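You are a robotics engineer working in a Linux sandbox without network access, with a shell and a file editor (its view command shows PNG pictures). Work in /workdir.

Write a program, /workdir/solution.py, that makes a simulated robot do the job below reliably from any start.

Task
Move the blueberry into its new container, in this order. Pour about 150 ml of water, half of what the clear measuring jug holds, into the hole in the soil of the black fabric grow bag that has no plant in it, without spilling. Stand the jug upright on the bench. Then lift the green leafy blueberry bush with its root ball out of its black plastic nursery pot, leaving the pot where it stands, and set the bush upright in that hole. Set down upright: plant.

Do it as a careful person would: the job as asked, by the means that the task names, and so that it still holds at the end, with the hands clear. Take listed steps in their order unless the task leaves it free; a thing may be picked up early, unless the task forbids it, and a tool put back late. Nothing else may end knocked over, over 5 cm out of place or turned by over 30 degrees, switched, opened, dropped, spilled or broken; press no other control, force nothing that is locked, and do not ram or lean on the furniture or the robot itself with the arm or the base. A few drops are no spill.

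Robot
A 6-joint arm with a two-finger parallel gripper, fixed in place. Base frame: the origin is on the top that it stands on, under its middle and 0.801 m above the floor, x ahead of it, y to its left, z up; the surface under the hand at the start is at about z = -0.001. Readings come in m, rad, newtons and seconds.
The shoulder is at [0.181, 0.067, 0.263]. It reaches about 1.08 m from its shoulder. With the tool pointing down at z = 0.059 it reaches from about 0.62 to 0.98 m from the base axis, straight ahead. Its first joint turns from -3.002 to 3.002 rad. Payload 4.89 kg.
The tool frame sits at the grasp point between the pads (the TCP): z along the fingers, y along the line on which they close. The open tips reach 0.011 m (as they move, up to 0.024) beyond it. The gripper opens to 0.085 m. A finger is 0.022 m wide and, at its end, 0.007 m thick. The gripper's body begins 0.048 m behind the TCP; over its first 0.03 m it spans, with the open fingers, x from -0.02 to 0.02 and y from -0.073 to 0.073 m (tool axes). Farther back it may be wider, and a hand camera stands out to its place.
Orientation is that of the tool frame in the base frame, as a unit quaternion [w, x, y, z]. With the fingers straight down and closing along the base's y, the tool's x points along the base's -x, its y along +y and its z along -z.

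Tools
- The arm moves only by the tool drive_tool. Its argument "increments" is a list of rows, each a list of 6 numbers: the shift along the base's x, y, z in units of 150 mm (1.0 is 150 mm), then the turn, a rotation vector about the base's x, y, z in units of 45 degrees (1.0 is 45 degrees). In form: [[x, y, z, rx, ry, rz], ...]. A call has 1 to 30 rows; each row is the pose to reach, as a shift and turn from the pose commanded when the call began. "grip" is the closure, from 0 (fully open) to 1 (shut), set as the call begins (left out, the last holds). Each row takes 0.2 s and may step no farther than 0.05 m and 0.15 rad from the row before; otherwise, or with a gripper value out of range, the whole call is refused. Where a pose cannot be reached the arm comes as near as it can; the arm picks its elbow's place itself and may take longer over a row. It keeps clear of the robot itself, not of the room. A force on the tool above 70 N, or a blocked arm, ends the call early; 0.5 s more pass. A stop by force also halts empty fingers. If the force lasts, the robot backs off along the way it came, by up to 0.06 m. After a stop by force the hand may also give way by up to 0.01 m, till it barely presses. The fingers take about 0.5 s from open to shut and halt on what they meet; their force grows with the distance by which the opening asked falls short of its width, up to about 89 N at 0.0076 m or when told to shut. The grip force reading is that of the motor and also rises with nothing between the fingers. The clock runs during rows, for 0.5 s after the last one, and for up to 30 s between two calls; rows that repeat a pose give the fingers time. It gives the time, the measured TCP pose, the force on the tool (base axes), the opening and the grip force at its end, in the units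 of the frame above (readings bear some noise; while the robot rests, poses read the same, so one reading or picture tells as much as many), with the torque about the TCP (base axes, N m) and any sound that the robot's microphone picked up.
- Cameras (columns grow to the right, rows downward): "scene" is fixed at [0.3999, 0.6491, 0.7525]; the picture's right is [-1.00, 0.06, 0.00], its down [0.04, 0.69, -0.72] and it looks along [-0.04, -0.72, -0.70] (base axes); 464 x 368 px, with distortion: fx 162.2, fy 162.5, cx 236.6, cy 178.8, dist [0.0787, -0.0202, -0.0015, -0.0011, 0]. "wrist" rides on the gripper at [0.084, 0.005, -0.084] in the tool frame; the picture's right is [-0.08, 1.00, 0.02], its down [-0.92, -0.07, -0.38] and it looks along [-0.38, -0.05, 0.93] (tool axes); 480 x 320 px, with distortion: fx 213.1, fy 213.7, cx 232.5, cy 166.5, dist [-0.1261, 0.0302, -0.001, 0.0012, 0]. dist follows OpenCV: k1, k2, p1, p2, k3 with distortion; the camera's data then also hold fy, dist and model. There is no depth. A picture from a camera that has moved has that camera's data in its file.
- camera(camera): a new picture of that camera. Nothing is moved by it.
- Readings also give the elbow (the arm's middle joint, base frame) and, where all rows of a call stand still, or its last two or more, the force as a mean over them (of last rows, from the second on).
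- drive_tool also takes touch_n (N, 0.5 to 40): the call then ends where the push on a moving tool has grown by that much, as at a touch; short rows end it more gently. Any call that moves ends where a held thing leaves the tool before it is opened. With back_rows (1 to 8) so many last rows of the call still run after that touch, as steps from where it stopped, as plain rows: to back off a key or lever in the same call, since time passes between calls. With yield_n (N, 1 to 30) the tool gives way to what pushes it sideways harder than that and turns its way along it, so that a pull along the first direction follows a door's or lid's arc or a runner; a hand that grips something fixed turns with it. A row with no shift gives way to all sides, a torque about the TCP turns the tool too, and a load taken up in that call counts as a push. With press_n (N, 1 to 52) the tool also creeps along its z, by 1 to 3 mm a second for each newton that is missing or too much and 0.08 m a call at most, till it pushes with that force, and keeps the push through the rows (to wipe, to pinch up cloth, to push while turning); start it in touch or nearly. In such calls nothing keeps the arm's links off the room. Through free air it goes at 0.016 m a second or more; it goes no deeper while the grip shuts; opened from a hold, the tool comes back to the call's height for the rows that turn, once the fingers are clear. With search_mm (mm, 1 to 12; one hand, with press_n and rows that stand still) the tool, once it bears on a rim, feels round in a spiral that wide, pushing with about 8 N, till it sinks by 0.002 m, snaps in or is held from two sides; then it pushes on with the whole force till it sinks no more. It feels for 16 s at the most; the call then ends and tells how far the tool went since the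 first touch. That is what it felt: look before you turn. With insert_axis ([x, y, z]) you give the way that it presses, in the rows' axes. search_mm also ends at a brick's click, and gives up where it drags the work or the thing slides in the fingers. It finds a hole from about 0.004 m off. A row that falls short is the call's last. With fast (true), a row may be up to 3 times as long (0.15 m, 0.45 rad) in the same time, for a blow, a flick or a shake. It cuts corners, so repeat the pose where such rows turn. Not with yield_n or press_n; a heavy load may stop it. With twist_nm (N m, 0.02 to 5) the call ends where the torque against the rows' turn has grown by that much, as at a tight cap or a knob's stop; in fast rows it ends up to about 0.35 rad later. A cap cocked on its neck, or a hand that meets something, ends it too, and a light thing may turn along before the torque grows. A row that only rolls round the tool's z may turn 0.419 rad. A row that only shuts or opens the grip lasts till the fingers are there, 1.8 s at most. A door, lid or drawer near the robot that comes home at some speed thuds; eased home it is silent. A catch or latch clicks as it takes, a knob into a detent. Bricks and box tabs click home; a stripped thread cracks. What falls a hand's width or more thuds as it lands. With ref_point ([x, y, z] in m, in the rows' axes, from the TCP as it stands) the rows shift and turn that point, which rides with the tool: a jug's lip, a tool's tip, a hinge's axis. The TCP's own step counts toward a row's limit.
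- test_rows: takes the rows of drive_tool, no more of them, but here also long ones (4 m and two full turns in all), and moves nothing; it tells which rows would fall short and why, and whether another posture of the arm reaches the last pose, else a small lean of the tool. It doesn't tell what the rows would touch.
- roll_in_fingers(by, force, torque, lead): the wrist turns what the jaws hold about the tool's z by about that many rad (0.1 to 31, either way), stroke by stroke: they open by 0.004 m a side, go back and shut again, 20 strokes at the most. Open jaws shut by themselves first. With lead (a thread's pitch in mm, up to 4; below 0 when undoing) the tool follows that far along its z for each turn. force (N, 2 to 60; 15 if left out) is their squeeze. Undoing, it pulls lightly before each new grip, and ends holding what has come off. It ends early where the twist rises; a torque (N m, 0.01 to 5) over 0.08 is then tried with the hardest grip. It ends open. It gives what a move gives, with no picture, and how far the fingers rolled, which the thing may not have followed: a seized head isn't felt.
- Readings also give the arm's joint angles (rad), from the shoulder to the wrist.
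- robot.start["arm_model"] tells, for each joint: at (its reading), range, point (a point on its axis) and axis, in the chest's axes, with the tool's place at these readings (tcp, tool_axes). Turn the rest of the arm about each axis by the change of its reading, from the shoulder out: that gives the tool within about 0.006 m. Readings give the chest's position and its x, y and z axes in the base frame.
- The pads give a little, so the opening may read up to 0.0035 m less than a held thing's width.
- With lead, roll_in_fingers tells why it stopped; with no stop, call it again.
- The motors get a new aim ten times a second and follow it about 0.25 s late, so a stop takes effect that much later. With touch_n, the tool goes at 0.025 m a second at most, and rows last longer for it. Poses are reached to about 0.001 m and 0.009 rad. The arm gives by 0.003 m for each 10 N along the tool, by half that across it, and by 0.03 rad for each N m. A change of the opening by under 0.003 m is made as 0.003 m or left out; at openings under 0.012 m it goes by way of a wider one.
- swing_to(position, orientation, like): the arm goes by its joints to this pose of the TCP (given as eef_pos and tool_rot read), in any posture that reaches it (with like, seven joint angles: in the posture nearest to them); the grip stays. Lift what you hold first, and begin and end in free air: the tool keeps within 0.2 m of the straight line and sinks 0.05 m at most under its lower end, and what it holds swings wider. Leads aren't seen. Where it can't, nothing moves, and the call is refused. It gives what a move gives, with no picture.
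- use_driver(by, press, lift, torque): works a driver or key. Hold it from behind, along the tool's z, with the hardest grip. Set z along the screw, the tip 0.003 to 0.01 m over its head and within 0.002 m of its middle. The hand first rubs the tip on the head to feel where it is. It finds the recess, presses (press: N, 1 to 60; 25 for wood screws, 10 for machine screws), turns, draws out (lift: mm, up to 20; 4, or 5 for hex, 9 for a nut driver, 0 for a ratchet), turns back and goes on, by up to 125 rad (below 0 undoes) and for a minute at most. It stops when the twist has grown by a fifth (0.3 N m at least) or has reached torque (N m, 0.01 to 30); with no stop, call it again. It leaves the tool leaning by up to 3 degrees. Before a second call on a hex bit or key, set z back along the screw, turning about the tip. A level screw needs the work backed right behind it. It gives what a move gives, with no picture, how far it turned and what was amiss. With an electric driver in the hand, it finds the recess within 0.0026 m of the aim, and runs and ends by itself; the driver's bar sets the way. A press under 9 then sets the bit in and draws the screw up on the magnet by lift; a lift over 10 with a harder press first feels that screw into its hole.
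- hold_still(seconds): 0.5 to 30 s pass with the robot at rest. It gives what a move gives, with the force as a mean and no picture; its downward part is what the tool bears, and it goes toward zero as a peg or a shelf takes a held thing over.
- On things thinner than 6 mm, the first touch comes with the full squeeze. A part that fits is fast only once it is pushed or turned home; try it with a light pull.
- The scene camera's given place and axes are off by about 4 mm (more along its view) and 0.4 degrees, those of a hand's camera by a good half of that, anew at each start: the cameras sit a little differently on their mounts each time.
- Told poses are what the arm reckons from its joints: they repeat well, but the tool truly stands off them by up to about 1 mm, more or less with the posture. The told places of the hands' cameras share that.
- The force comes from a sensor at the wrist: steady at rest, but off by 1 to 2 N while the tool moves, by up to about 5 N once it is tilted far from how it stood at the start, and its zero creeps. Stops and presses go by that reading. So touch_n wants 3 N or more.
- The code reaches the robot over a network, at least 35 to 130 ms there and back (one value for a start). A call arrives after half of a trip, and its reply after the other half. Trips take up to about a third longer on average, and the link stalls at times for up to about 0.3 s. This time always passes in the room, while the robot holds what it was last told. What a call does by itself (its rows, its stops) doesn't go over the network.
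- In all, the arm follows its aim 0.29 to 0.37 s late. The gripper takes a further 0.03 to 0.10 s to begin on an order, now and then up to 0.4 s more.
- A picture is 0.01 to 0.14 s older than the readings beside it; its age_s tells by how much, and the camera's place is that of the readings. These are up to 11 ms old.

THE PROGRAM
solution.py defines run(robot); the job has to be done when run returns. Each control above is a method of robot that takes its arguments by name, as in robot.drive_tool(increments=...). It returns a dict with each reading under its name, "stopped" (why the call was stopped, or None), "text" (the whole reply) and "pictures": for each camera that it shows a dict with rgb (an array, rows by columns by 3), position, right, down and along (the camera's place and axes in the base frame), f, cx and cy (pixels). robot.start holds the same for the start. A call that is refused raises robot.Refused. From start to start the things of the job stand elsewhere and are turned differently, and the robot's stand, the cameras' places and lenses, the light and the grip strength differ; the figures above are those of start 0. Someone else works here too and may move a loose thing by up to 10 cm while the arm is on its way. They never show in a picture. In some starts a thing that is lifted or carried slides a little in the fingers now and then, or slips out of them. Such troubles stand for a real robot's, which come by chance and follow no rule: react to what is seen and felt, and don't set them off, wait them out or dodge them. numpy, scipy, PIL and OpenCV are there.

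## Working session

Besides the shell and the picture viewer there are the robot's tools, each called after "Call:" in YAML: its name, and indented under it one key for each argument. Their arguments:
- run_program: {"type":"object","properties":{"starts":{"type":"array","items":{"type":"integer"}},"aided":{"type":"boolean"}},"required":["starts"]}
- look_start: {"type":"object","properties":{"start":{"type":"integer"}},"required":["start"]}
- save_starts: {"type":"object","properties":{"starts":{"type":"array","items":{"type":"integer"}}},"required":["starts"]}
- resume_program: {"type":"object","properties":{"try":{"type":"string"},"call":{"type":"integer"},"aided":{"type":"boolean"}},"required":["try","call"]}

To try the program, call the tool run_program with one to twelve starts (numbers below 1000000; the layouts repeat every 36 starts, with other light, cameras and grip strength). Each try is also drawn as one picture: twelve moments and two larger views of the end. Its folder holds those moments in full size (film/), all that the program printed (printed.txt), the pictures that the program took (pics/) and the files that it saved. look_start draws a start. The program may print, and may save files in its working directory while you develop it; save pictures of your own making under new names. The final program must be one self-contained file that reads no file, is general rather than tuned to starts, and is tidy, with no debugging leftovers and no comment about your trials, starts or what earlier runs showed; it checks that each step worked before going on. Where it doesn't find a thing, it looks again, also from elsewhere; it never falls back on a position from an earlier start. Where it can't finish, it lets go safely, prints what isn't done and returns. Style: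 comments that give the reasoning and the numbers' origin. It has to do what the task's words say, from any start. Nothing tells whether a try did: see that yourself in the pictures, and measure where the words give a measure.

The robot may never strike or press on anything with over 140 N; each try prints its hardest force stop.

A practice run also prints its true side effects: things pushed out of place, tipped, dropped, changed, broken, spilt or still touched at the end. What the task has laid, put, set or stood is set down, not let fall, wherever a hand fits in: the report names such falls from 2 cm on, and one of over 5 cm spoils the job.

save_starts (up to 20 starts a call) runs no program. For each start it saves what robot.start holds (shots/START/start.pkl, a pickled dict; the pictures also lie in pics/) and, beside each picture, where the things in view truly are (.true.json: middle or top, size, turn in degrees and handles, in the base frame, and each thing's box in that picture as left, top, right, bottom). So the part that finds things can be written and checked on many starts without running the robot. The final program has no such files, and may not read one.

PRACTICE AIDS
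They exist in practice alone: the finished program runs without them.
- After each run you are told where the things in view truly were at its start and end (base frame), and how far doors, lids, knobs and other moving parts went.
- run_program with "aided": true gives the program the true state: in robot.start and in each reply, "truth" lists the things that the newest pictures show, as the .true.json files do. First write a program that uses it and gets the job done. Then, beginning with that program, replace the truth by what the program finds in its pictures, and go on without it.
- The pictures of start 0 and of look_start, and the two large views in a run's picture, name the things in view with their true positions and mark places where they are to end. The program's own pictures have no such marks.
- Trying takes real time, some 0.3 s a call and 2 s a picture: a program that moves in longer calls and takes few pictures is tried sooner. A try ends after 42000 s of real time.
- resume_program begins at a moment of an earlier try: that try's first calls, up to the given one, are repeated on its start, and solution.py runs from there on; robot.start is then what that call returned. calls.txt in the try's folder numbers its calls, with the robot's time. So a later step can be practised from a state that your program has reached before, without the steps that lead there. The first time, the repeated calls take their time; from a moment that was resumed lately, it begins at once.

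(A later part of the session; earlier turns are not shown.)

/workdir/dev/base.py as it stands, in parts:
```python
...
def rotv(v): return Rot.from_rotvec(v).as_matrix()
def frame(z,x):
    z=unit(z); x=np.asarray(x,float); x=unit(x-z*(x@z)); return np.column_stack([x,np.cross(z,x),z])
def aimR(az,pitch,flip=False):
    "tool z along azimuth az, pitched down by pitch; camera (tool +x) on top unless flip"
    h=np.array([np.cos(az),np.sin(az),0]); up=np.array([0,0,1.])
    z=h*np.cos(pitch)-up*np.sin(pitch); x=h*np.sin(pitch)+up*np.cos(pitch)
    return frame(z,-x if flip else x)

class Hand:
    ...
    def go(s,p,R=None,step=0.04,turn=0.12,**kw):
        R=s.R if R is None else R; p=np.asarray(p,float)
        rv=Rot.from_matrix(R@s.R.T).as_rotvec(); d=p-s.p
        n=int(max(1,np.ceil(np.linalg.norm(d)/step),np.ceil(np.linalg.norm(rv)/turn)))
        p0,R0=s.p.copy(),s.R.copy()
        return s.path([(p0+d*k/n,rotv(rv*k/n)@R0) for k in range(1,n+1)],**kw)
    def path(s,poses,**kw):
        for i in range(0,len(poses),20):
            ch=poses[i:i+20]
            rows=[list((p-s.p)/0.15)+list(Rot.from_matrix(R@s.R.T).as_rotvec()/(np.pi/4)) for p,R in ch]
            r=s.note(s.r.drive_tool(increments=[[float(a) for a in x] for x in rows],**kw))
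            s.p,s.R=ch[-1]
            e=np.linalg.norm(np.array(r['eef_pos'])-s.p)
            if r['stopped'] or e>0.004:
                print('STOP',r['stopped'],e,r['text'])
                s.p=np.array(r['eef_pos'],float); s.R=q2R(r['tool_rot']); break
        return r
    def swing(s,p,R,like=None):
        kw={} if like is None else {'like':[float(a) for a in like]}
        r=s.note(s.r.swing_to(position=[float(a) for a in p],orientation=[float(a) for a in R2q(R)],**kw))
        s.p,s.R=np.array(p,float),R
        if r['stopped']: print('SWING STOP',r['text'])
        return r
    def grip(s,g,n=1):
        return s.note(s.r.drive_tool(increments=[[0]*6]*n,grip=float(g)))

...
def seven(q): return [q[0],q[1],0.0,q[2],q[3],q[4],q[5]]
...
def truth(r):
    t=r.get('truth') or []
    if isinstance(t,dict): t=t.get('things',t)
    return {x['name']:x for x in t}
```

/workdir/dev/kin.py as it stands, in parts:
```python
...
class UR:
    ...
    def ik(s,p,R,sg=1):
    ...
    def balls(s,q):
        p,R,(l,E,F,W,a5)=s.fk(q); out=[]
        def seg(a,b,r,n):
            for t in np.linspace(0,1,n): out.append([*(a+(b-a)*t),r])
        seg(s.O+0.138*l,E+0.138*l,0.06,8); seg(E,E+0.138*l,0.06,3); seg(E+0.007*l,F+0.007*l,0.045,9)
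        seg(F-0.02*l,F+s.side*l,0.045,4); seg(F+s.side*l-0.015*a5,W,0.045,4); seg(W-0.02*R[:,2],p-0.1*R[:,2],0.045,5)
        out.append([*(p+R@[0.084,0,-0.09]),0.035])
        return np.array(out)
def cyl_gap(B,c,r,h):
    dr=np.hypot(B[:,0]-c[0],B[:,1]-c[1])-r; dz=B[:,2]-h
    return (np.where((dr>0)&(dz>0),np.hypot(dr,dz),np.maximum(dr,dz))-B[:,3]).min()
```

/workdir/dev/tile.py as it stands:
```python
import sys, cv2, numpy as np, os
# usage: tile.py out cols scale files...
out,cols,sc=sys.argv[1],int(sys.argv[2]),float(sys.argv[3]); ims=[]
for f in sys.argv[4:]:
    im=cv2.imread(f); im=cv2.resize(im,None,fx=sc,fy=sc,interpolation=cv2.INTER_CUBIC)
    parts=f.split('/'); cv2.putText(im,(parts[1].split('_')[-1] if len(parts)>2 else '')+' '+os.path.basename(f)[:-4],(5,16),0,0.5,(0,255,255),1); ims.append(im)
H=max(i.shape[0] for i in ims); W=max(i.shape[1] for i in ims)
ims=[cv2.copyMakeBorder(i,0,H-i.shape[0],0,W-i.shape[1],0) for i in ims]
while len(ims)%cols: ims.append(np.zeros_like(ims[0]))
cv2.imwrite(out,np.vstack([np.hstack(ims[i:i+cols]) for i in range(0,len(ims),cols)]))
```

View /workdir/dev/a.png

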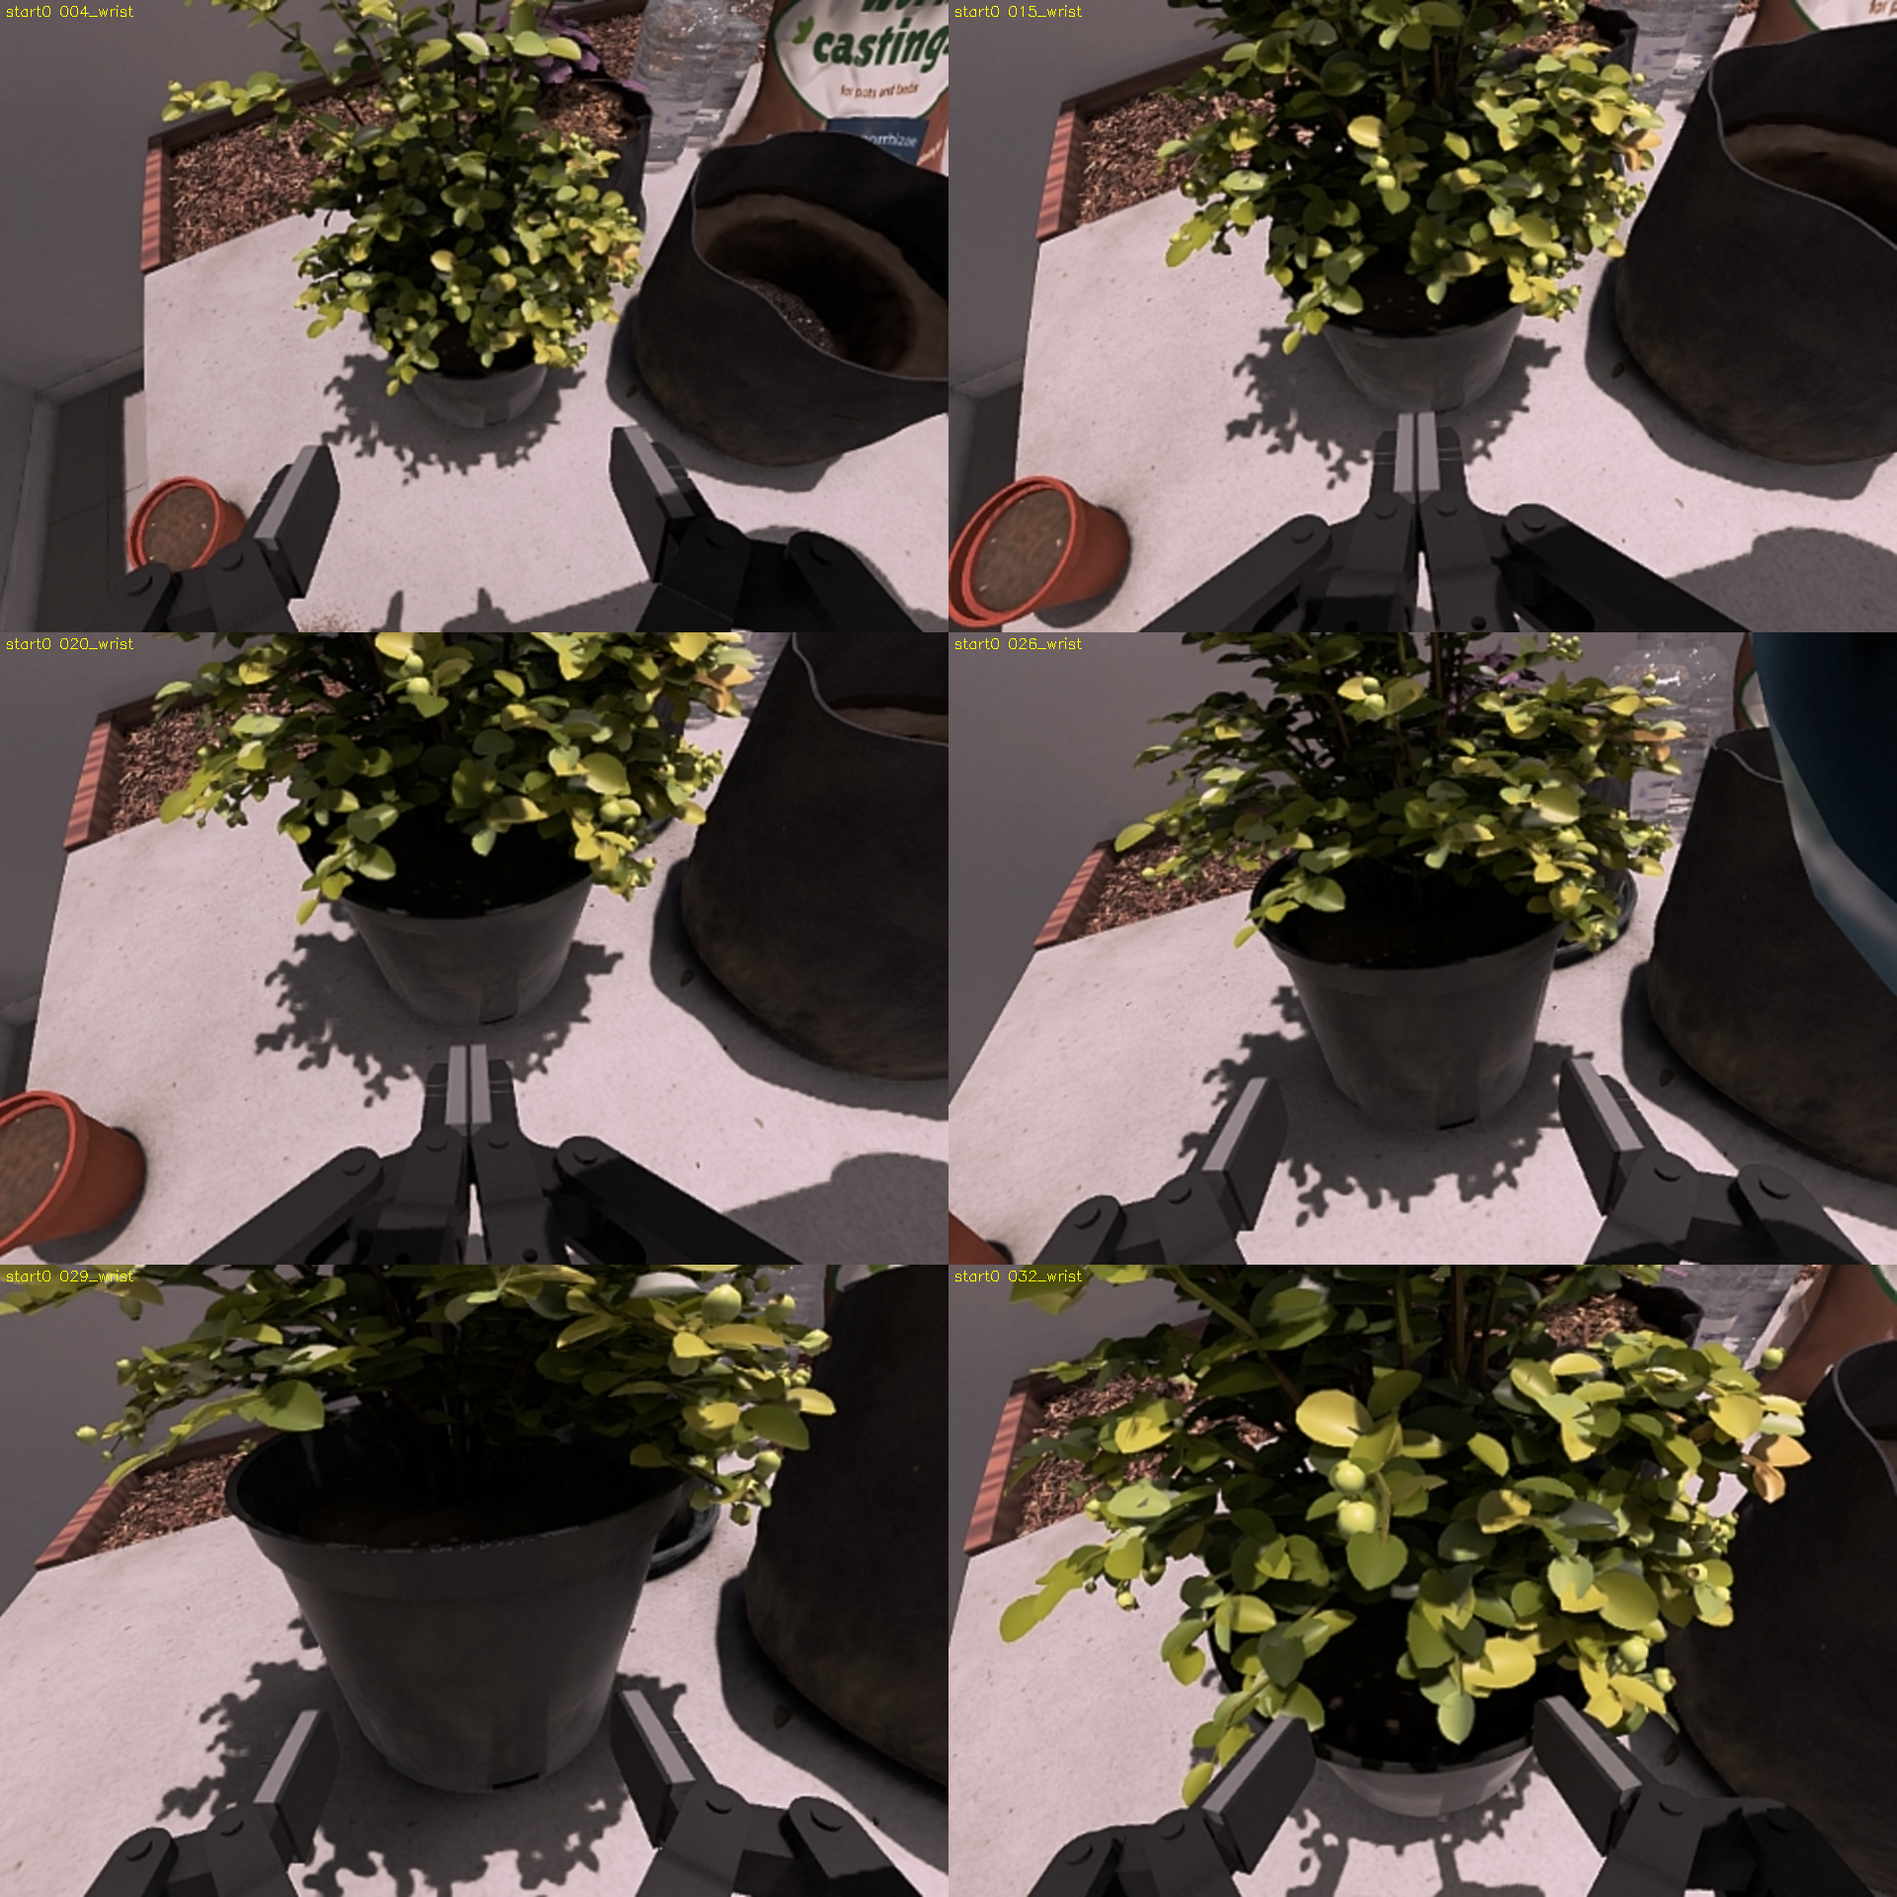

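```bash
cd /workdir && sed -i "s/print('STOP',r\['stopped'\],e,r\['text'\])/('touch_n' in kw and r['stopped']) or print('STOP',r['stopped'],round(e,4),r['eef_pos'],r['joint angles'],r['wrist_force'],[l for l in r['text'].split('\\\\n') if ':' not in l or 'reach' in l])/" dev/base.py && cat > dev/ex3.py <<'E'
def potframe(T):
    pl=T['blueberry plant']; a=np.radians(pl['yaw']+178); B=rotv([0,0,a])
    c=np.array(pl['centre'])+B@[0.011,0.018,-0.261]
    return c,B,a
def run(robot):
    T=truth(robot.start); h=Hand(robot); u=UR(robot.start)
    pot,B,a0=potframe(T)
    k={0.4202:0,0.434:1,0.4534:2,0.5429:3,0.1733:4,0.5083:5}[robot.start['eef_pos'][0]]
    out=[]
    h.grip(1)
    h.go([h.p[0],h.p[1],0.58])
    def probe(p0,p1,R):
        h.go(p0,R)
        if np.linalg.norm(h.p-p0)>0.003: return
        r=h.go(p1,touch_n=3,step=0.02)
        e=np.array(r['eef_pos'])
        out.append(dict(p0=B.T@(p0-pot),p=B.T@(e-pot),R=B.T@R,hit=bool(r['stopped']),f=r['wrist_force'],m=r['moment']))
        print(np.round(B.T@(e+0.024*R[:,2]-pot),3),bool(r['stopped']),r['wrist_force'],r['moment'])
        h.go(p0)
    if k<3:
        for ang in [(-150,-180,150,120),(90,60,30,20),(-120,-90,-60,-20)][k]:
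            az=np.radians(ang)+a0; d=np.array([np.cos(az),np.sin(az),0]); R=frame([0,0,-1],d)
            if ang==20: d=B@[1,0,0]
            if ang==-20: d=B@[np.cos(0.52),-np.sin(0.52),0]
            for r in (0.02,0.05,0.08,0.11,0.14):
                p0=pot+r*d+[0,0,0.55]
                if u.ik(p0,R) is None: print('skip',ang,r); continue
                probe(p0,pot+r*d+[0,0,0.19],R)
    else:
        ang={3:(-135,-115),4:(-90,-65),5:(-20,5)}[k]
        for an in ang:
            az=np.radians(an)+a0; d=np.array([np.cos(az),np.sin(az),0])
            R=aimR(az,np.radians(20 if k==3 else 10)); sg=1 if k==3 else -1
            p=pot-0.22*d+[0,0,0.58]; q=u.ik(p,R,sg)
            if q is None: p[2]=0.5; q=u.ik(p,R,sg)
            try: h.swing(p,R,seven(q))
            except Exception as e: print(e); continue
            for z in (0.49,0.46,0.43,0.40,0.37,0.34,0.31,0.28,0.25,0.225,0.21):
                p0=pot-0.21*d+[0,0,z]; q=u.ik(p0,R,sg)
                if q is None or cyl_gap(u.balls(q),T['open grow bag']['centre'],0.18,0.246)<0: print('skip',an,z); continue
                probe(p0,pot+0.03*d+[0,0,z],R)
            h.go(p)
    pickle.dump(out,open('probes.pkl','wb'))
    robot.camera(camera='wrist')
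E
cat dev/base.py dev/kin.py dev/ex3.py > solution.py
```

```text
(no output)
```

Call:
run_program:
  starts: [0,3,11,31,16,32]
  aided: true

```text
start 0: the program ran to its end; ended at 129 s after 51 calls; force stops 0; side effects: none; picture: runs/006_start0/film.png
truly, at the start (base frame, m): measuring jug middle [0.791, 0.129, 0.072], turned 176.0 degrees; open grow bag middle [0.355, -0.256, 0.076], turned -178.0 degrees; potting bench top [0.127, -0.35, -0.001], turned -178.0 degrees; blueberry plant middle [0.692, -0.417, 0.26], turned -178.0 degrees; planting hole top [0.355, -0.255, 0.04], turned -178.0 degrees; grow bag rim middle [0.354, -0.256, 0.193]
truly, at the end (base frame, m): measuring jug middle [0.791, 0.129, 0.072], turned 176.0 degrees; open grow bag middle [0.355, -0.256, 0.076], turned -178.0 degrees; potting bench top [0.127, -0.35, -0.001], turned -178.0 degrees; blueberry plant middle [0.69, -0.416, 0.259], turned -179.0 degrees; planting hole top [0.355, -0.255, 0.04], turned -178.0 degrees
skip -150 0.02
[-0.044 -0.025  0.507] True [-0.4, 0.3, 0.1] [0.07, -0.03, 0.0]
[-0.069 -0.041  0.43 ] True [0.0, -0.5, -0.8] [0.07, 0.05, 0.0]
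[-0.095 -0.055  0.41 ] True [0.2, -0.3, -0.4] [0.02, 0.03, 0.01]
[-0.121 -0.07   0.416] True [0.0, -0.9, 0.4] [0.13, 0.06, 0.0]
skip -180 0.02
[-0.05   0.001  0.474] True [-0.1, 0.2, -0.6] [0.02, 0.07, -0.01]
[-0.08  -0.     0.455] True [0.4, -0.4, -0.7] [0.05, 0.04, 0.01]
[-0.11  -0.     0.423] True [0.4, -0.1, 0.0] [0.0, 0.09, 0.01]
[-0.14  -0.001  0.356] True [0.6, -0.1, -0.5] [0.0, 0.1, 0.0]
skip 150 0.02
[-0.043  0.026  0.459] True [0.3, -0.9, 0.6] [0.05, 0.04, 0.01]
[-0.069  0.04   0.465] True [0.5, -0.2, -0.4] [0.02, 0.06, 0.0]
[-0.095  0.055  0.461] True [0.5, -0.7, -0.2] [0.1, 0.07, 0.0]
[-0.121  0.07   0.36 ] True [0.4, 0.1, -0.1] [-0.02, 0.06, 0.01]
skip 120 0.02
[-0.025  0.043  0.41 ] True [0.8, -0.3, -0.3] [0.03, 0.09, 0.02]
[-0.04   0.069  0.409] True [0.6, -0.4, -0.6] [0.05, 0.08, 0.0]
[-0.055  0.095  0.392] True [0.4, -0.1, -0.4] [0.01, 0.06, 0.01]
[-0.07   0.122  0.233] True [0.6, -0.6, -0.7] [0.09, 0.08, 0.0]

start 3: the program ran to its end; ended at 28 s after 12 calls; force stops 0; side effects: none; picture: runs/006_start3/film.png
truly, at the start (base frame, m): measuring jug middle [0.968, -0.043, 0.068], turned -45.0 degrees; open grow bag middle [0.378, -0.239, 0.072], turned -178.0 degrees; potting bench top [0.149, -0.329, -0.005], turned -178.0 degrees; blueberry plant middle [0.712, -0.404, 0.255], turned -178.0 degrees; planting hole top [0.378, -0.238, 0.036], turned -178.0 degrees; grow bag rim middle [0.377, -0.239, 0.188]
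truly, at the end (base frame, m): measuring jug middle [0.968, -0.043, 0.068], turned -45.0 degrees; open grow bag middle [0.378, -0.239, 0.072], turned -178.0 degrees; blueberry plant middle [0.71, -0.403, 0.255], turned -179.0 degrees; planting hole top [0.378, -0.238, 0.036], turned -178.0 degrees
skip 90 0.02
skip 90 0.05
[-0.     0.08   0.455] True [-0.2, -0.8, -0.1] [0.13, -0.03, 0.0]
[0.    0.11  0.451] True [0.2, 0.0, 0.4] [0.09, 0.02, -0.01]
[0.    0.139 0.348] True [0.3, -0.4, -0.1] [0.12, 0.03, -0.03]
skip 60 0.02
skip 60 0.05
skip 60 0.08
skip 60 0.11
skip 60 0.14
skip 30 0.02
skip 30 0.05
skip 30 0.08
skip 30 0.11
skip 30 0.14
skip 20 0.02
skip 20 0.05
skip 20 0.08
skip 20 0.11
skip 20 0.14

start 11: the program ran to its end; ended at 3 s after 3 calls; force stops 0; side effects: none; picture: runs/006_start11/film.png
truly, at the start (base frame, m): measuring jug middle [0.964, 0.088, 0.064], turned -85.0 degrees; open grow bag middle [0.399, -0.27, 0.069], turned -177.0 degrees; potting bench top [0.171, -0.365, -0.008], turned -178.0 degrees; blueberry plant middle [0.736, -0.431, 0.252], turned -178.0 degrees; planting hole top [0.398, -0.27, 0.032], turned -177.0 degrees; grow bag rim middle [0.398, -0.27, 0.185]
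truly, at the end (base frame, m): measuring jug middle [0.964, 0.088, 0.064], turned -85.0 degrees; open grow bag middle [0.399, -0.27, 0.069], turned -177.0 degrees; potting bench top [0.171, -0.365, -0.008], turned -178.0 degrees; blueberry plant middle [0.736, -0.431, 0.252], turned -178.0 degrees; planting hole top [0.398, -0.27, 0.032], turned -177.0 degrees; grow bag rim middle [0.398, -0.27, 0.185]
skip -120 0.02
skip -120 0.05
skip -120 0.08
skip -120 0.11
skip -120 0.14
skip -90 0.02
skip -90 0.05
skip -90 0.08
skip -90 0.11
skip -90 0.14
skip -60 0.02
skip -60 0.05
skip -60 0.08
skip -60 0.11
skip -60 0.14
skip -20 0.02
skip -20 0.05
skip -20 0.08
skip -20 0.11
skip -20 0.14

start 31: the program ran to its end; ended at 2 s after 3 calls; force stops 0; side effects: none; picture: runs/006_start31/film.png
truly, at the start (base frame, m): measuring jug middle [0.614, 0.045, 0.072], turned -124.0 degrees; open grow bag middle [0.363, -0.267, 0.076], turned 179.0 degrees; potting bench top [0.129, -0.347, -0.001], turned 179.0 degrees; blueberry plant middle [0.689, -0.45, 0.259], turned 179.0 degrees; grow bag rim middle [0.362, -0.267, 0.192]
truly, at the end (base frame, m): measuring jug middle [0.614, 0.045, 0.072], turned -124.0 degrees; open grow bag middle [0.363, -0.267, 0.076], turned 179.0 degrees; potting bench top [0.129, -0.347, -0.001], turned 179.0 degrees; blueberry plant middle [0.689, -0.45, 0.259], turned 179.0 degrees
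'NoneType' object is not subscriptable
'NoneType' object is not subscriptable

start 16: the program ran to its end; ended at 107 s after 39 calls; force stops 0; side effects: none; picture: runs/006_start16/film.png
truly, at the start (base frame, m): measuring jug middle [0.807, 0.031, 0.069], turned -177.0 degrees; open grow bag middle [0.36, -0.243, 0.074], turned -176.0 degrees; potting bench top [0.134, -0.344, -0.003], turned -176.0 degrees; blueberry plant middle [0.701, -0.395, 0.257], turned -176.0 degrees; planting hole top [0.359, -0.243, 0.037], turned -176.0 degrees; bottle cap middle [0.201, -0.708, 0.318], turned -141.0 degrees; sack top middle [-0.104, -0.604, 0.329]; grow bag rim middle [0.359, -0.243, 0.19]; pouch top middle [0.021, -0.41, 0.124]
truly, at the end (base frame, m): measuring jug middle [0.807, 0.031, 0.069], turned -177.0 degrees; open grow bag middle [0.36, -0.243, 0.074], turned -176.0 degrees; potting bench top [0.134, -0.344, -0.003], turned -176.0 degrees; blueberry plant middle [0.7, -0.395, 0.257], turned -178.0 degrees
it found no way there; nothing moved
[ 0.023 -0.048  0.486] False [0.0, -1.3, -0.2] [0.04, -0.09, 0.05]
[-0.014  0.032  0.456] True [0.2, -2.7, 0.2] [0.04, -0.13, 0.09]
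[-0.027  0.057  0.425] True [0.0, -3.2, -0.1] [0.07, -0.1, 0.16]
[-0.009  0.02   0.395] True [-0.1, -2.3, -1.3] [0.01, -0.12, 0.16]
[-0.007  0.014  0.366] True [-0.1, -2.9, -0.6] [0.01, -0.11, 0.13]
[-0.018  0.038  0.337] True [0.1, -3.2, -0.7] [0.01, -0.13, 0.14]
[-0.001  0.003  0.306] True [-0.4, -2.2, -0.3] [0.0, -0.12, 0.17]
[-0.045  0.097  0.275] True [-0.4, -1.4, -0.4] [0.0, -0.14, 0.13]
[-0.045  0.095  0.245] True [0.3, -3.2, -0.5] [0.03, -0.11, 0.1]
[-0.054  0.118  0.222] True [-0.1, -2.1, -0.3] [0.03, -0.13, 0.16]
[-0.056  0.119  0.205] True [-0.4, -1.2, -0.5] [0.03, -0.14, 0.14]

start 32: the program ran to its end; ended at 145 s after 55 calls; force stops 0; side effects: none; picture: runs/006_start32/film.png
truly, at the start (base frame, m): measuring jug middle [0.943, -0.045, 0.068], turned -5.0 degrees; open grow bag middle [0.372, -0.224, 0.072], turned -175.0 degrees; potting bench top [0.149, -0.33, -0.005], turned -175.0 degrees; blueberry plant middle [0.716, -0.368, 0.255], turned -175.0 degrees; planting hole top [0.371, -0.224, 0.036], turned -175.0 degrees; grow bag rim middle [0.371, -0.224, 0.188]
truly, at the end (base frame, m): measuring jug middle [0.943, -0.045, 0.068], turned -5.0 degrees; open grow bag middle [0.372, -0.224, 0.072], turned -175.0 degrees; blueberry plant middle [0.718, -0.367, 0.255], turned -179.0 degrees; grow bag rim middle [0.371, -0.224, 0.188]
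[-0.001  0.001  0.486] True [1.5, -1.4, 2.7] [0.17, 0.38, 0.13]
[-0.108  0.039  0.456] True [2.2, -2.1, 2.5] [0.13, 0.31, 0.21]
[-0.061  0.022  0.426] True [1.9, -2.2, 2.3] [0.14, 0.32, 0.19]
[-0.053  0.019  0.395] True [1.3, -2.7, 1.1] [0.16, 0.29, 0.25]
[-0.047  0.018  0.367] True [2.4, -1.8, 1.7] [0.17, 0.36, 0.19]
[-0.058  0.021  0.336] True [2.0, -2.4, 2.5] [0.17, 0.31, 0.26]
[-0.056  0.02   0.305] True [1.9, -2.1, 2.3] [0.17, 0.31, 0.19]
[-0.126  0.046  0.276] True [2.1, -2.2, 2.1] [0.13, 0.26, 0.18]
skip -20 0.25
skip -20 0.225
skip -20 0.21
[-0.033 -0.003  0.487] True [0.4, -1.9, 1.7] [0.04, 0.19, 0.34]
[-0.055 -0.006  0.455] True [1.9, -4.7, 1.2] [0.02, 0.23, 0.35]
[-0.02  -0.001  0.426] True [1.6, -2.6, 1.7] [0.05, 0.18, 0.32]
[-0.071 -0.006  0.396] True [1.7, -3.1, 2.0] [0.03, 0.24, 0.4]
[-0.059 -0.006  0.366] True [1.3, -4.2, 2.2] [0.05, 0.2, 0.38]
[-0.063 -0.005  0.335] True [1.8, -3.0, 1.9] [0.04, 0.23, 0.4]
[-0.116 -0.01   0.307] True [1.6, -3.7, 1.9] [0.05, 0.23, 0.41]
[-0.085 -0.008  0.276] True [1.7, -2.7, 2.1] [0.04, 0.26, 0.37]
skip 5 0.25
skip 5 0.225
skip 5 0.21
```

```bash
cd /workdir; ls runs
```

```text
002_start1
004_start0
005_start0
006_start0
006_start11
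006_start16
006_start3
006_start31
006_start32
```

```bash
cd /workdir && cat >> dev/kin.py <<'E'
def potframe(T):
    pl=T['blueberry plant']; a=np.radians(pl['yaw']+178); B=rotv([0,0,a])
    c=np.array(pl['centre'])+B@[0.011,0.018,-0.261]
    return c,B,(a+np.pi)%(2*np.pi)-np.pi
def view(t,az,pitch,dist,flip=False):
    R=aimR(az,pitch+(0.39 if flip else -0.39),flip)
    c=np.asarray(t)-aimR(az,pitch)[:,2]*dist
    return c-R@np.array([0.084,0.005,-0.084]),R
E
cat > dev/ex4.py <<'E'
def views(st,T):
    u=UR(st); pot,B,a0=potframe(T); out=[]
    for pitch,tz,dist,azs in ((40,0.33,0.33,range(20,-181,-14)),(18,0.34,0.33,range(-180,21,10)),(2,0.36,0.33,range(20,-181,-12))):
        for an in azs:
            p,R=view(pot+[0,0,tz],np.radians(an)+a0,np.radians(pitch),dist,True)
            q=u.ik(p,R,1)
            if q is None or q[2]<0.25 or abs(q[4])>2.8: continue
            if cyl_gap(u.balls(q),T['open grow bag']['centre'],0.18,0.246)<0.02: continue
            out.append((pitch,an,p,R,q))
    return out
def run(robot):
    T=truth(robot.start); h=Hand(robot)
    h.go([0.4,-0.3,0.55])
    for pitch,an,p,R,q in views(robot.start,T):
        h.go(p,R); r=robot.camera(camera='wrist')
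    print(r['truth'])
E
cat dev/base.py dev/kin.py dev/ex4.py > solution.py
cat > dev/t2.py <<'E'
exec(open('solution.py').read())
s=29
st=pickle.load(open(f'shots/{s}/start.pkl','rb')); T={t['name']:t for t in json.load(open(f'shots/{s}/pics/000_scene.true.json'))['things']}
for v in views(st,T): print(v[0],v[1],np.round(v[2],2),np.round(v[4],2))
E
python3 dev/t2.py
```

```text
40 20 [ 0.54 -0.47  0.51] [-1.15  0.28  1.19  1.57  1.1  -1.35]
40 6 [ 0.54 -0.44  0.51] [-1.12  0.15  1.38  1.77  1.14 -1.05]
40 -8 [ 0.54 -0.41  0.51] [-1.05  0.06  1.51  1.93  1.24 -0.73]
40 -22 [ 0.55 -0.38  0.51] [-0.95  0.02  1.58  2.04  1.37 -0.4 ]
40 -36 [ 0.57 -0.35  0.51] [-0.83  0.02  1.59  2.09  1.53 -0.07]
40 -50 [ 0.59 -0.32  0.51] [-0.71  0.07  1.54  2.07  1.7   0.25]
40 -64 [ 0.62 -0.31  0.51] [-0.6   0.15  1.42  1.97  1.85  0.58]
40 -78 [ 0.66 -0.3   0.51] [-0.53  0.28  1.25  1.82  1.96  0.9 ]
40 -92 [ 0.69 -0.3   0.51] [-0.48  0.43  1.01  1.6   2.03  1.21]
40 -106 [ 0.72 -0.31  0.51] [-0.46  0.63  0.66  1.32  2.05  1.5 ]
18 -110 [ 0.76 -0.26  0.45] [-0.29  0.76  0.67  1.23  2.42  1.84]
18 -100 [ 0.73 -0.25  0.45] [-0.29  0.55  1.07  1.61  2.44  1.58]
18 -90 [ 0.69 -0.24  0.45] [-0.3   0.39  1.36  1.95  2.42  1.3 ]
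18 -80 [ 0.66 -0.24  0.45] [-0.33  0.26  1.59  2.26  2.36  1.02]
18 -70 [ 0.63 -0.25  0.45] [-0.39  0.14  1.77  2.51  2.24  0.74]
18 -60 [ 0.59 -0.26  0.45] [-0.48  0.03  1.92  2.7   2.08  0.49]
18 -50 [ 0.56 -0.28  0.45] [-0.62 -0.07  2.04  2.8   1.86  0.25]
18 -40 [ 0.54 -0.3   0.45] [-0.79 -0.14  2.11  2.84  1.6   0.02]
18 -30 [ 0.52 -0.32  0.45] [-0.97 -0.19  2.14  2.8   1.33 -0.21]
18 -20 [ 0.5  -0.35  0.45] [-1.13 -0.18  2.12  2.69  1.08 -0.47]
18 -10 [ 0.49 -0.39  0.45] [-1.25 -0.14  2.05  2.51  0.9  -0.74]
18 0 [ 0.48 -0.42  0.45] [-1.33 -0.05  1.93  2.28  0.78 -1.03]
18 10 [ 0.48 -0.45  0.45] [-1.36  0.06  1.77  2.01  0.72 -1.33]
18 20 [ 0.49 -0.49  0.45] [-1.37  0.19  1.56  1.72  0.7  -1.61]
2 20 [ 0.46 -0.49  0.41] [-1.47  0.23  1.71  1.66  0.44 -1.87]
2 8 [ 0.46 -0.45  0.41] [-1.48  0.06  2.02  2.24  0.43 -1.39]
2 -4 [ 0.46 -0.4   0.41] [-1.44 -0.04  2.25  2.82  0.53 -0.89]
2 -16 [ 0.47 -0.36  0.41] [-1.32 -0.1   2.38  3.21  0.76 -0.49]
2 -28 [ 0.49 -0.32  0.41] [-1.08 -0.12  2.42  3.4   1.14 -0.21]
2 -40 [ 0.52 -0.28  0.41] [-0.78 -0.05  2.37  3.46  1.61  0.02]
2 -52 [ 0.56 -0.25  0.41] [-0.52  0.07  2.24  3.4   2.03  0.23]
2 -64 [ 0.6  -0.23  0.41] [-0.34  0.2   2.05  3.2   2.36  0.48]
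2 -76 [ 0.64 -0.22  0.41] [-0.25  0.32  1.83  2.83  2.59  0.81]
2 -88 [ 0.69 -0.22  0.41] [-0.21  0.44  1.56  2.26  2.7   1.28]
2 -100 [ 0.73 -0.23  0.41] [-0.21  0.61  1.16  1.57  2.71  1.79]
2 -112 [ 0.78 -0.24  0.41] [-0.23  0.93  0.53  0.91  2.64  2.18]
```

Call:
run_program:
  starts: [29]
  aided: true

```text
start 29: the program ran to its end; ended at 46 s after 73 calls; force stops 0; side effects: none; picture: runs/007_start29/film.png
truly, at the start (base frame, m): measuring jug middle [0.765, -0.111, 0.073], turned -73.0 degrees; open grow bag middle [0.348, -0.254, 0.077], turned 175.0 degrees; potting bench top [0.11, -0.32, 0.0], turned 175.0 degrees; blueberry plant middle [0.662, -0.455, 0.26], turned 175.0 degrees; planting hole top [0.347, -0.254, 0.04], turned 175.0 degrees; grow bag rim middle [0.347, -0.254, 0.193]; bottle cap middle [0.12, -0.699, 0.321], turned -170.0 degrees
truly, at the end (base frame, m): measuring jug middle [0.765, -0.111, 0.073], turned -73.0 degrees; open grow bag middle [0.348, -0.254, 0.077], turned 175.0 degrees; blueberry plant middle [0.662, -0.455, 0.26], turned 175.0 degrees; grow bag rim middle [0.347, -0.254, 0.193]; black nursery pot middle [0.675, -0.439, 0.093], turned -133.0 degrees
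STOP None 0.0071 [0.6366, -0.2237, 0.4124] [-0.258, 0.311, 0.0, 1.868, 2.909, 2.562, 0.75] [0.3, 1.8, 0.2] ["out of reach, approached as far as the arm can: row 2 (row 2: the arm would meet the robot's body; short by 0.007 m and 0.035 rad)"]
STOP None 0.0529 [0.6364, -0.2238, 0.4125] [-0.26, 0.309, 0.0, 1.869, 2.915, 2.56, 0.747] [0.0, 1.5, -0.1] ["out of reach, approached as far as the arm can: row 1 (row 1: the arm would meet the robot's body; short by 0.018 m and 0.087 rad)"]
STOP None 0.0979 [0.6364, -0.2238, 0.4125] [-0.26, 0.311, 0.0, 1.869, 2.915, 2.56, 0.747] [0.0, 1.8, -0.1] ["out of reach, approached as far as the arm can: row 1 (row 1: the arm would meet the robot's body; short by 0.025 m and 0.105 rad)"]
STOP None 0.1419 [0.6364, -0.2238, 0.4125] [-0.26, 0.311, 0.0, 1.869, 2.915, 2.56, 0.747] [0.2, 1.4, 0.0] ["out of reach, approached as far as the arm can: row 1 (row 1: the arm would meet the robot's body; short by 0.024 m and 0.105 rad)"]
[{'name': 'measuring jug', 'centre': [0.765, -0.111, 0.073], 'size': [0.173, 0.12, 0.145], 'yaw': -73.0, 'tilt': 0, 'foot_top_z': [0.0, 0.145], 'handles': [[0.789, -0.187, 0.08]]}, {'name': 'open grow bag', 'centre': [0.348, -0.254, 0.077], 'size': [0.334, 0.335, 0.153], 'yaw': 175.0, 'tilt': 0, 'foot_top_z': [0.0, 0.154]}, {'name': 'blueberry plant', 'centre': [0.662, -0.455, 0.26], 'size': [0.357, 0.321, 0.512], 'yaw': 175.0, 'tilt': 0, 'foot_top_z': [0.003, 0.518]}, {'name': 'grow bag rim', 'centre': [0.347, -0.254, 0.193], 'corners': [[0.374, -0.42, 0.235], [0.509, -0.248, 0.15], [0.381, -0.083, 0.238], [0.178, -0.261, 0.234]], 'top_z': 0.246}, {'name': 'black nursery pot', 'centre': [0.675, -0.439, 0.093], 'size': [0.223, 0.223, 0.186], 'yaw': -133.0, 'tilt': 0, 'foot_top_z': [0.0, 0.186]}]
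```

```bash
cd /workdir; P=runs/007_start29/pics; ls $P | grep wrist.png | tr '\n' ' '; F=($(ls $P/*wrist.png)); python3 dev/tile.py dev/a.png 2 2 ${F[25]} ${F[28]} ${F[30]} ${F[32]} ${F[34]} ${F[36]}
```

```text
000_wrist.png 003_wrist.png 005_wrist.png 008_wrist.png 010_wrist.png 012_wrist.png 014_wrist.png 017_wrist.png 019_wrist.png 021_wrist.png 023_wrist.png 026_wrist.png 028_wrist.png 030_wrist.png 032_wrist.png 034_wrist.png 037_wrist.png 039_wrist.png 041_wrist.png 043_wrist.png 045_wrist.png 048_wrist.png 050_wrist.png 052_wrist.png 054_wrist.png 056_wrist.png 059_wrist.png 061_wrist.png 063_wrist.png 065_wrist.png 067_wrist.png 070_wrist.png 072_wrist.png 074_wrist.png 076_wrist.png 078_wrist.png 081_wrist.png 
```

View /workdir/dev/a.png

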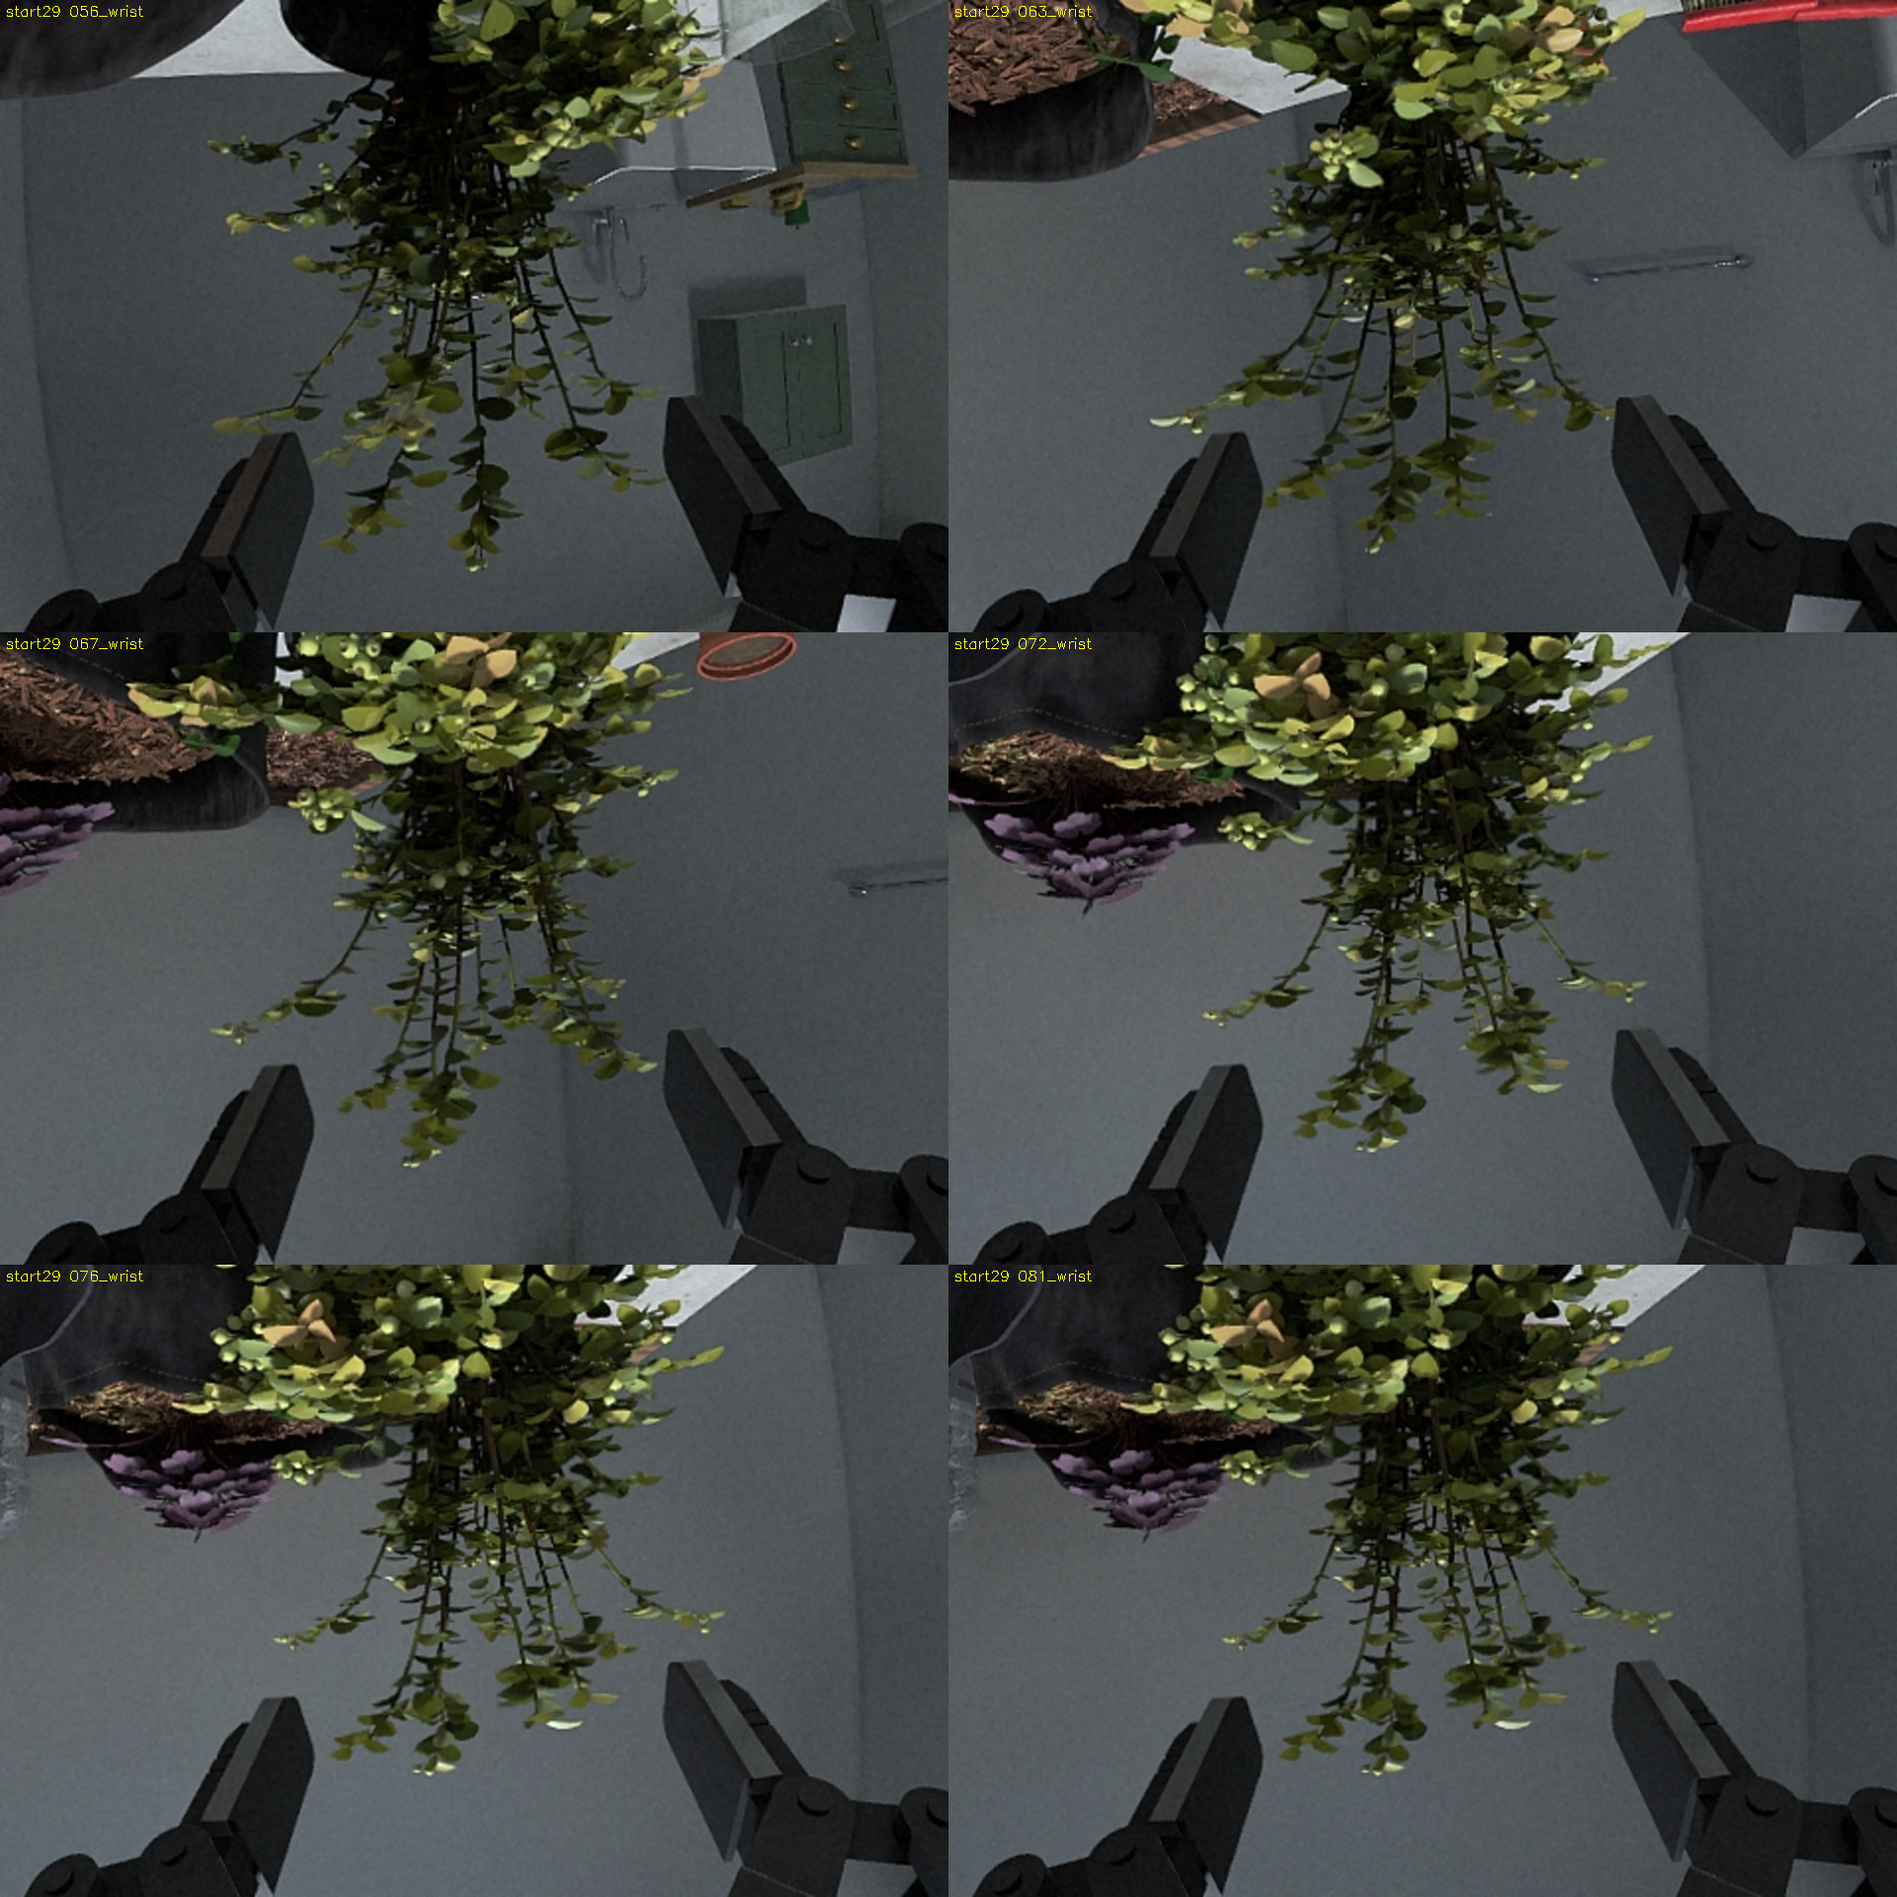

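```bash
cd /workdir && cat > dev/io.py <<'E'
import glob, os
def loadpic(f):
    d=json.load(open(f[:-4]+'.json')); d={k:(np.array(v) if isinstance(v,list) else v) for k,v in d.items()}
    d['rgb']=cv2.imread(f)[:,:,::-1].copy(); return d
def proj(pic,P):
    d=np.asarray(P)-pic['position']; z=d@pic['along']; x=d@pic['right']/z; y=d@pic['down']/z
    k1,k2,p1,p2,k3=pic['dist']; r2=np.minimum(x*x+y*y,4); g=1+r2*(k1+r2*(k2+r2*k3))
    return np.stack([pic['f']*(x*g+2*p1*x*y+p2*(r2+2*x*x))+pic['cx'],pic['fy']*(y*g+p1*(r2+2*y*y)+2*p2*x*y)+pic['cy']],-1)
def samp(img,uv,border=np.nan):
    uv=uv.astype(np.float32); return cv2.remap(img.astype(np.float32),uv[...,0],uv[...,1],cv2.INTER_LINEAR,borderValue=(border,)*4)
E
mv dev/io.py dev/pio.py
cat > dev/t3.py <<'E'
exec(open('dev/base.py').read()); exec(open('dev/kin.py').read()); exec(open('dev/pio.py').read())
F=sorted(glob.glob('runs/007_start29/pics/*wrist.png'))[11:34]
pics=[loadpic(f) for f in F]
pot=np.array([0.675,-0.439,0]); B=rotv([0,0,np.radians(-7)])
M=[]
for p in pics:
    im=p['rgb'].astype(np.float32); b=np.log(im[...,2]+8)
    bg=cv2.morphologyEx(cv2.GaussianBlur(b,(0,0),0.8),cv2.MORPH_CLOSE,np.ones((25,25)))
    g=np.log(im[...,1]+8)-b
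    M.append(np.clip(np.maximum((np.minimum(bg,np.log(80))-b)/0.6,(g+0.08)/0.4),0,1))
xs=np.arange(-0.14,0.14,0.00075); X,Y=np.meshgrid(xs,xs[::-1]); out=[]
for z in np.arange(0.29,0.515,0.015):
    P=np.stack([X,Y,np.full_like(X,z)],-1)@B.T+pot
    S=np.array([samp(m,proj(p,P)) for p,m in zip(pics,M)])
    v=np.exp(np.nanmean(np.log(S*0.9+0.1),0))**2
    im=cv2.cvtColor((v*255).astype(np.uint8),cv2.COLOR_GRAY2BGR)
    for k in (-0.1,-0.05,0,0.05,0.1):
      for j in (-0.1,-0.05,0,0.05,0.1): cv2.circle(im,(int((k+0.14)/0.00075),int((j+0.14)/0.00075)),1 if k or j else 3,(0,0,255),-1)
    cv2.putText(im,'%.3f'%z,(5,15),0,0.5,(0,255,255)); out.append(im)
out=out[:15]
cv2.imwrite('dev/a.png',np.vstack([np.hstack(out[i:i+5]) for i in range(0,15,5)]))
E
python3 dev/t3.py
```

```text
(no output)
```

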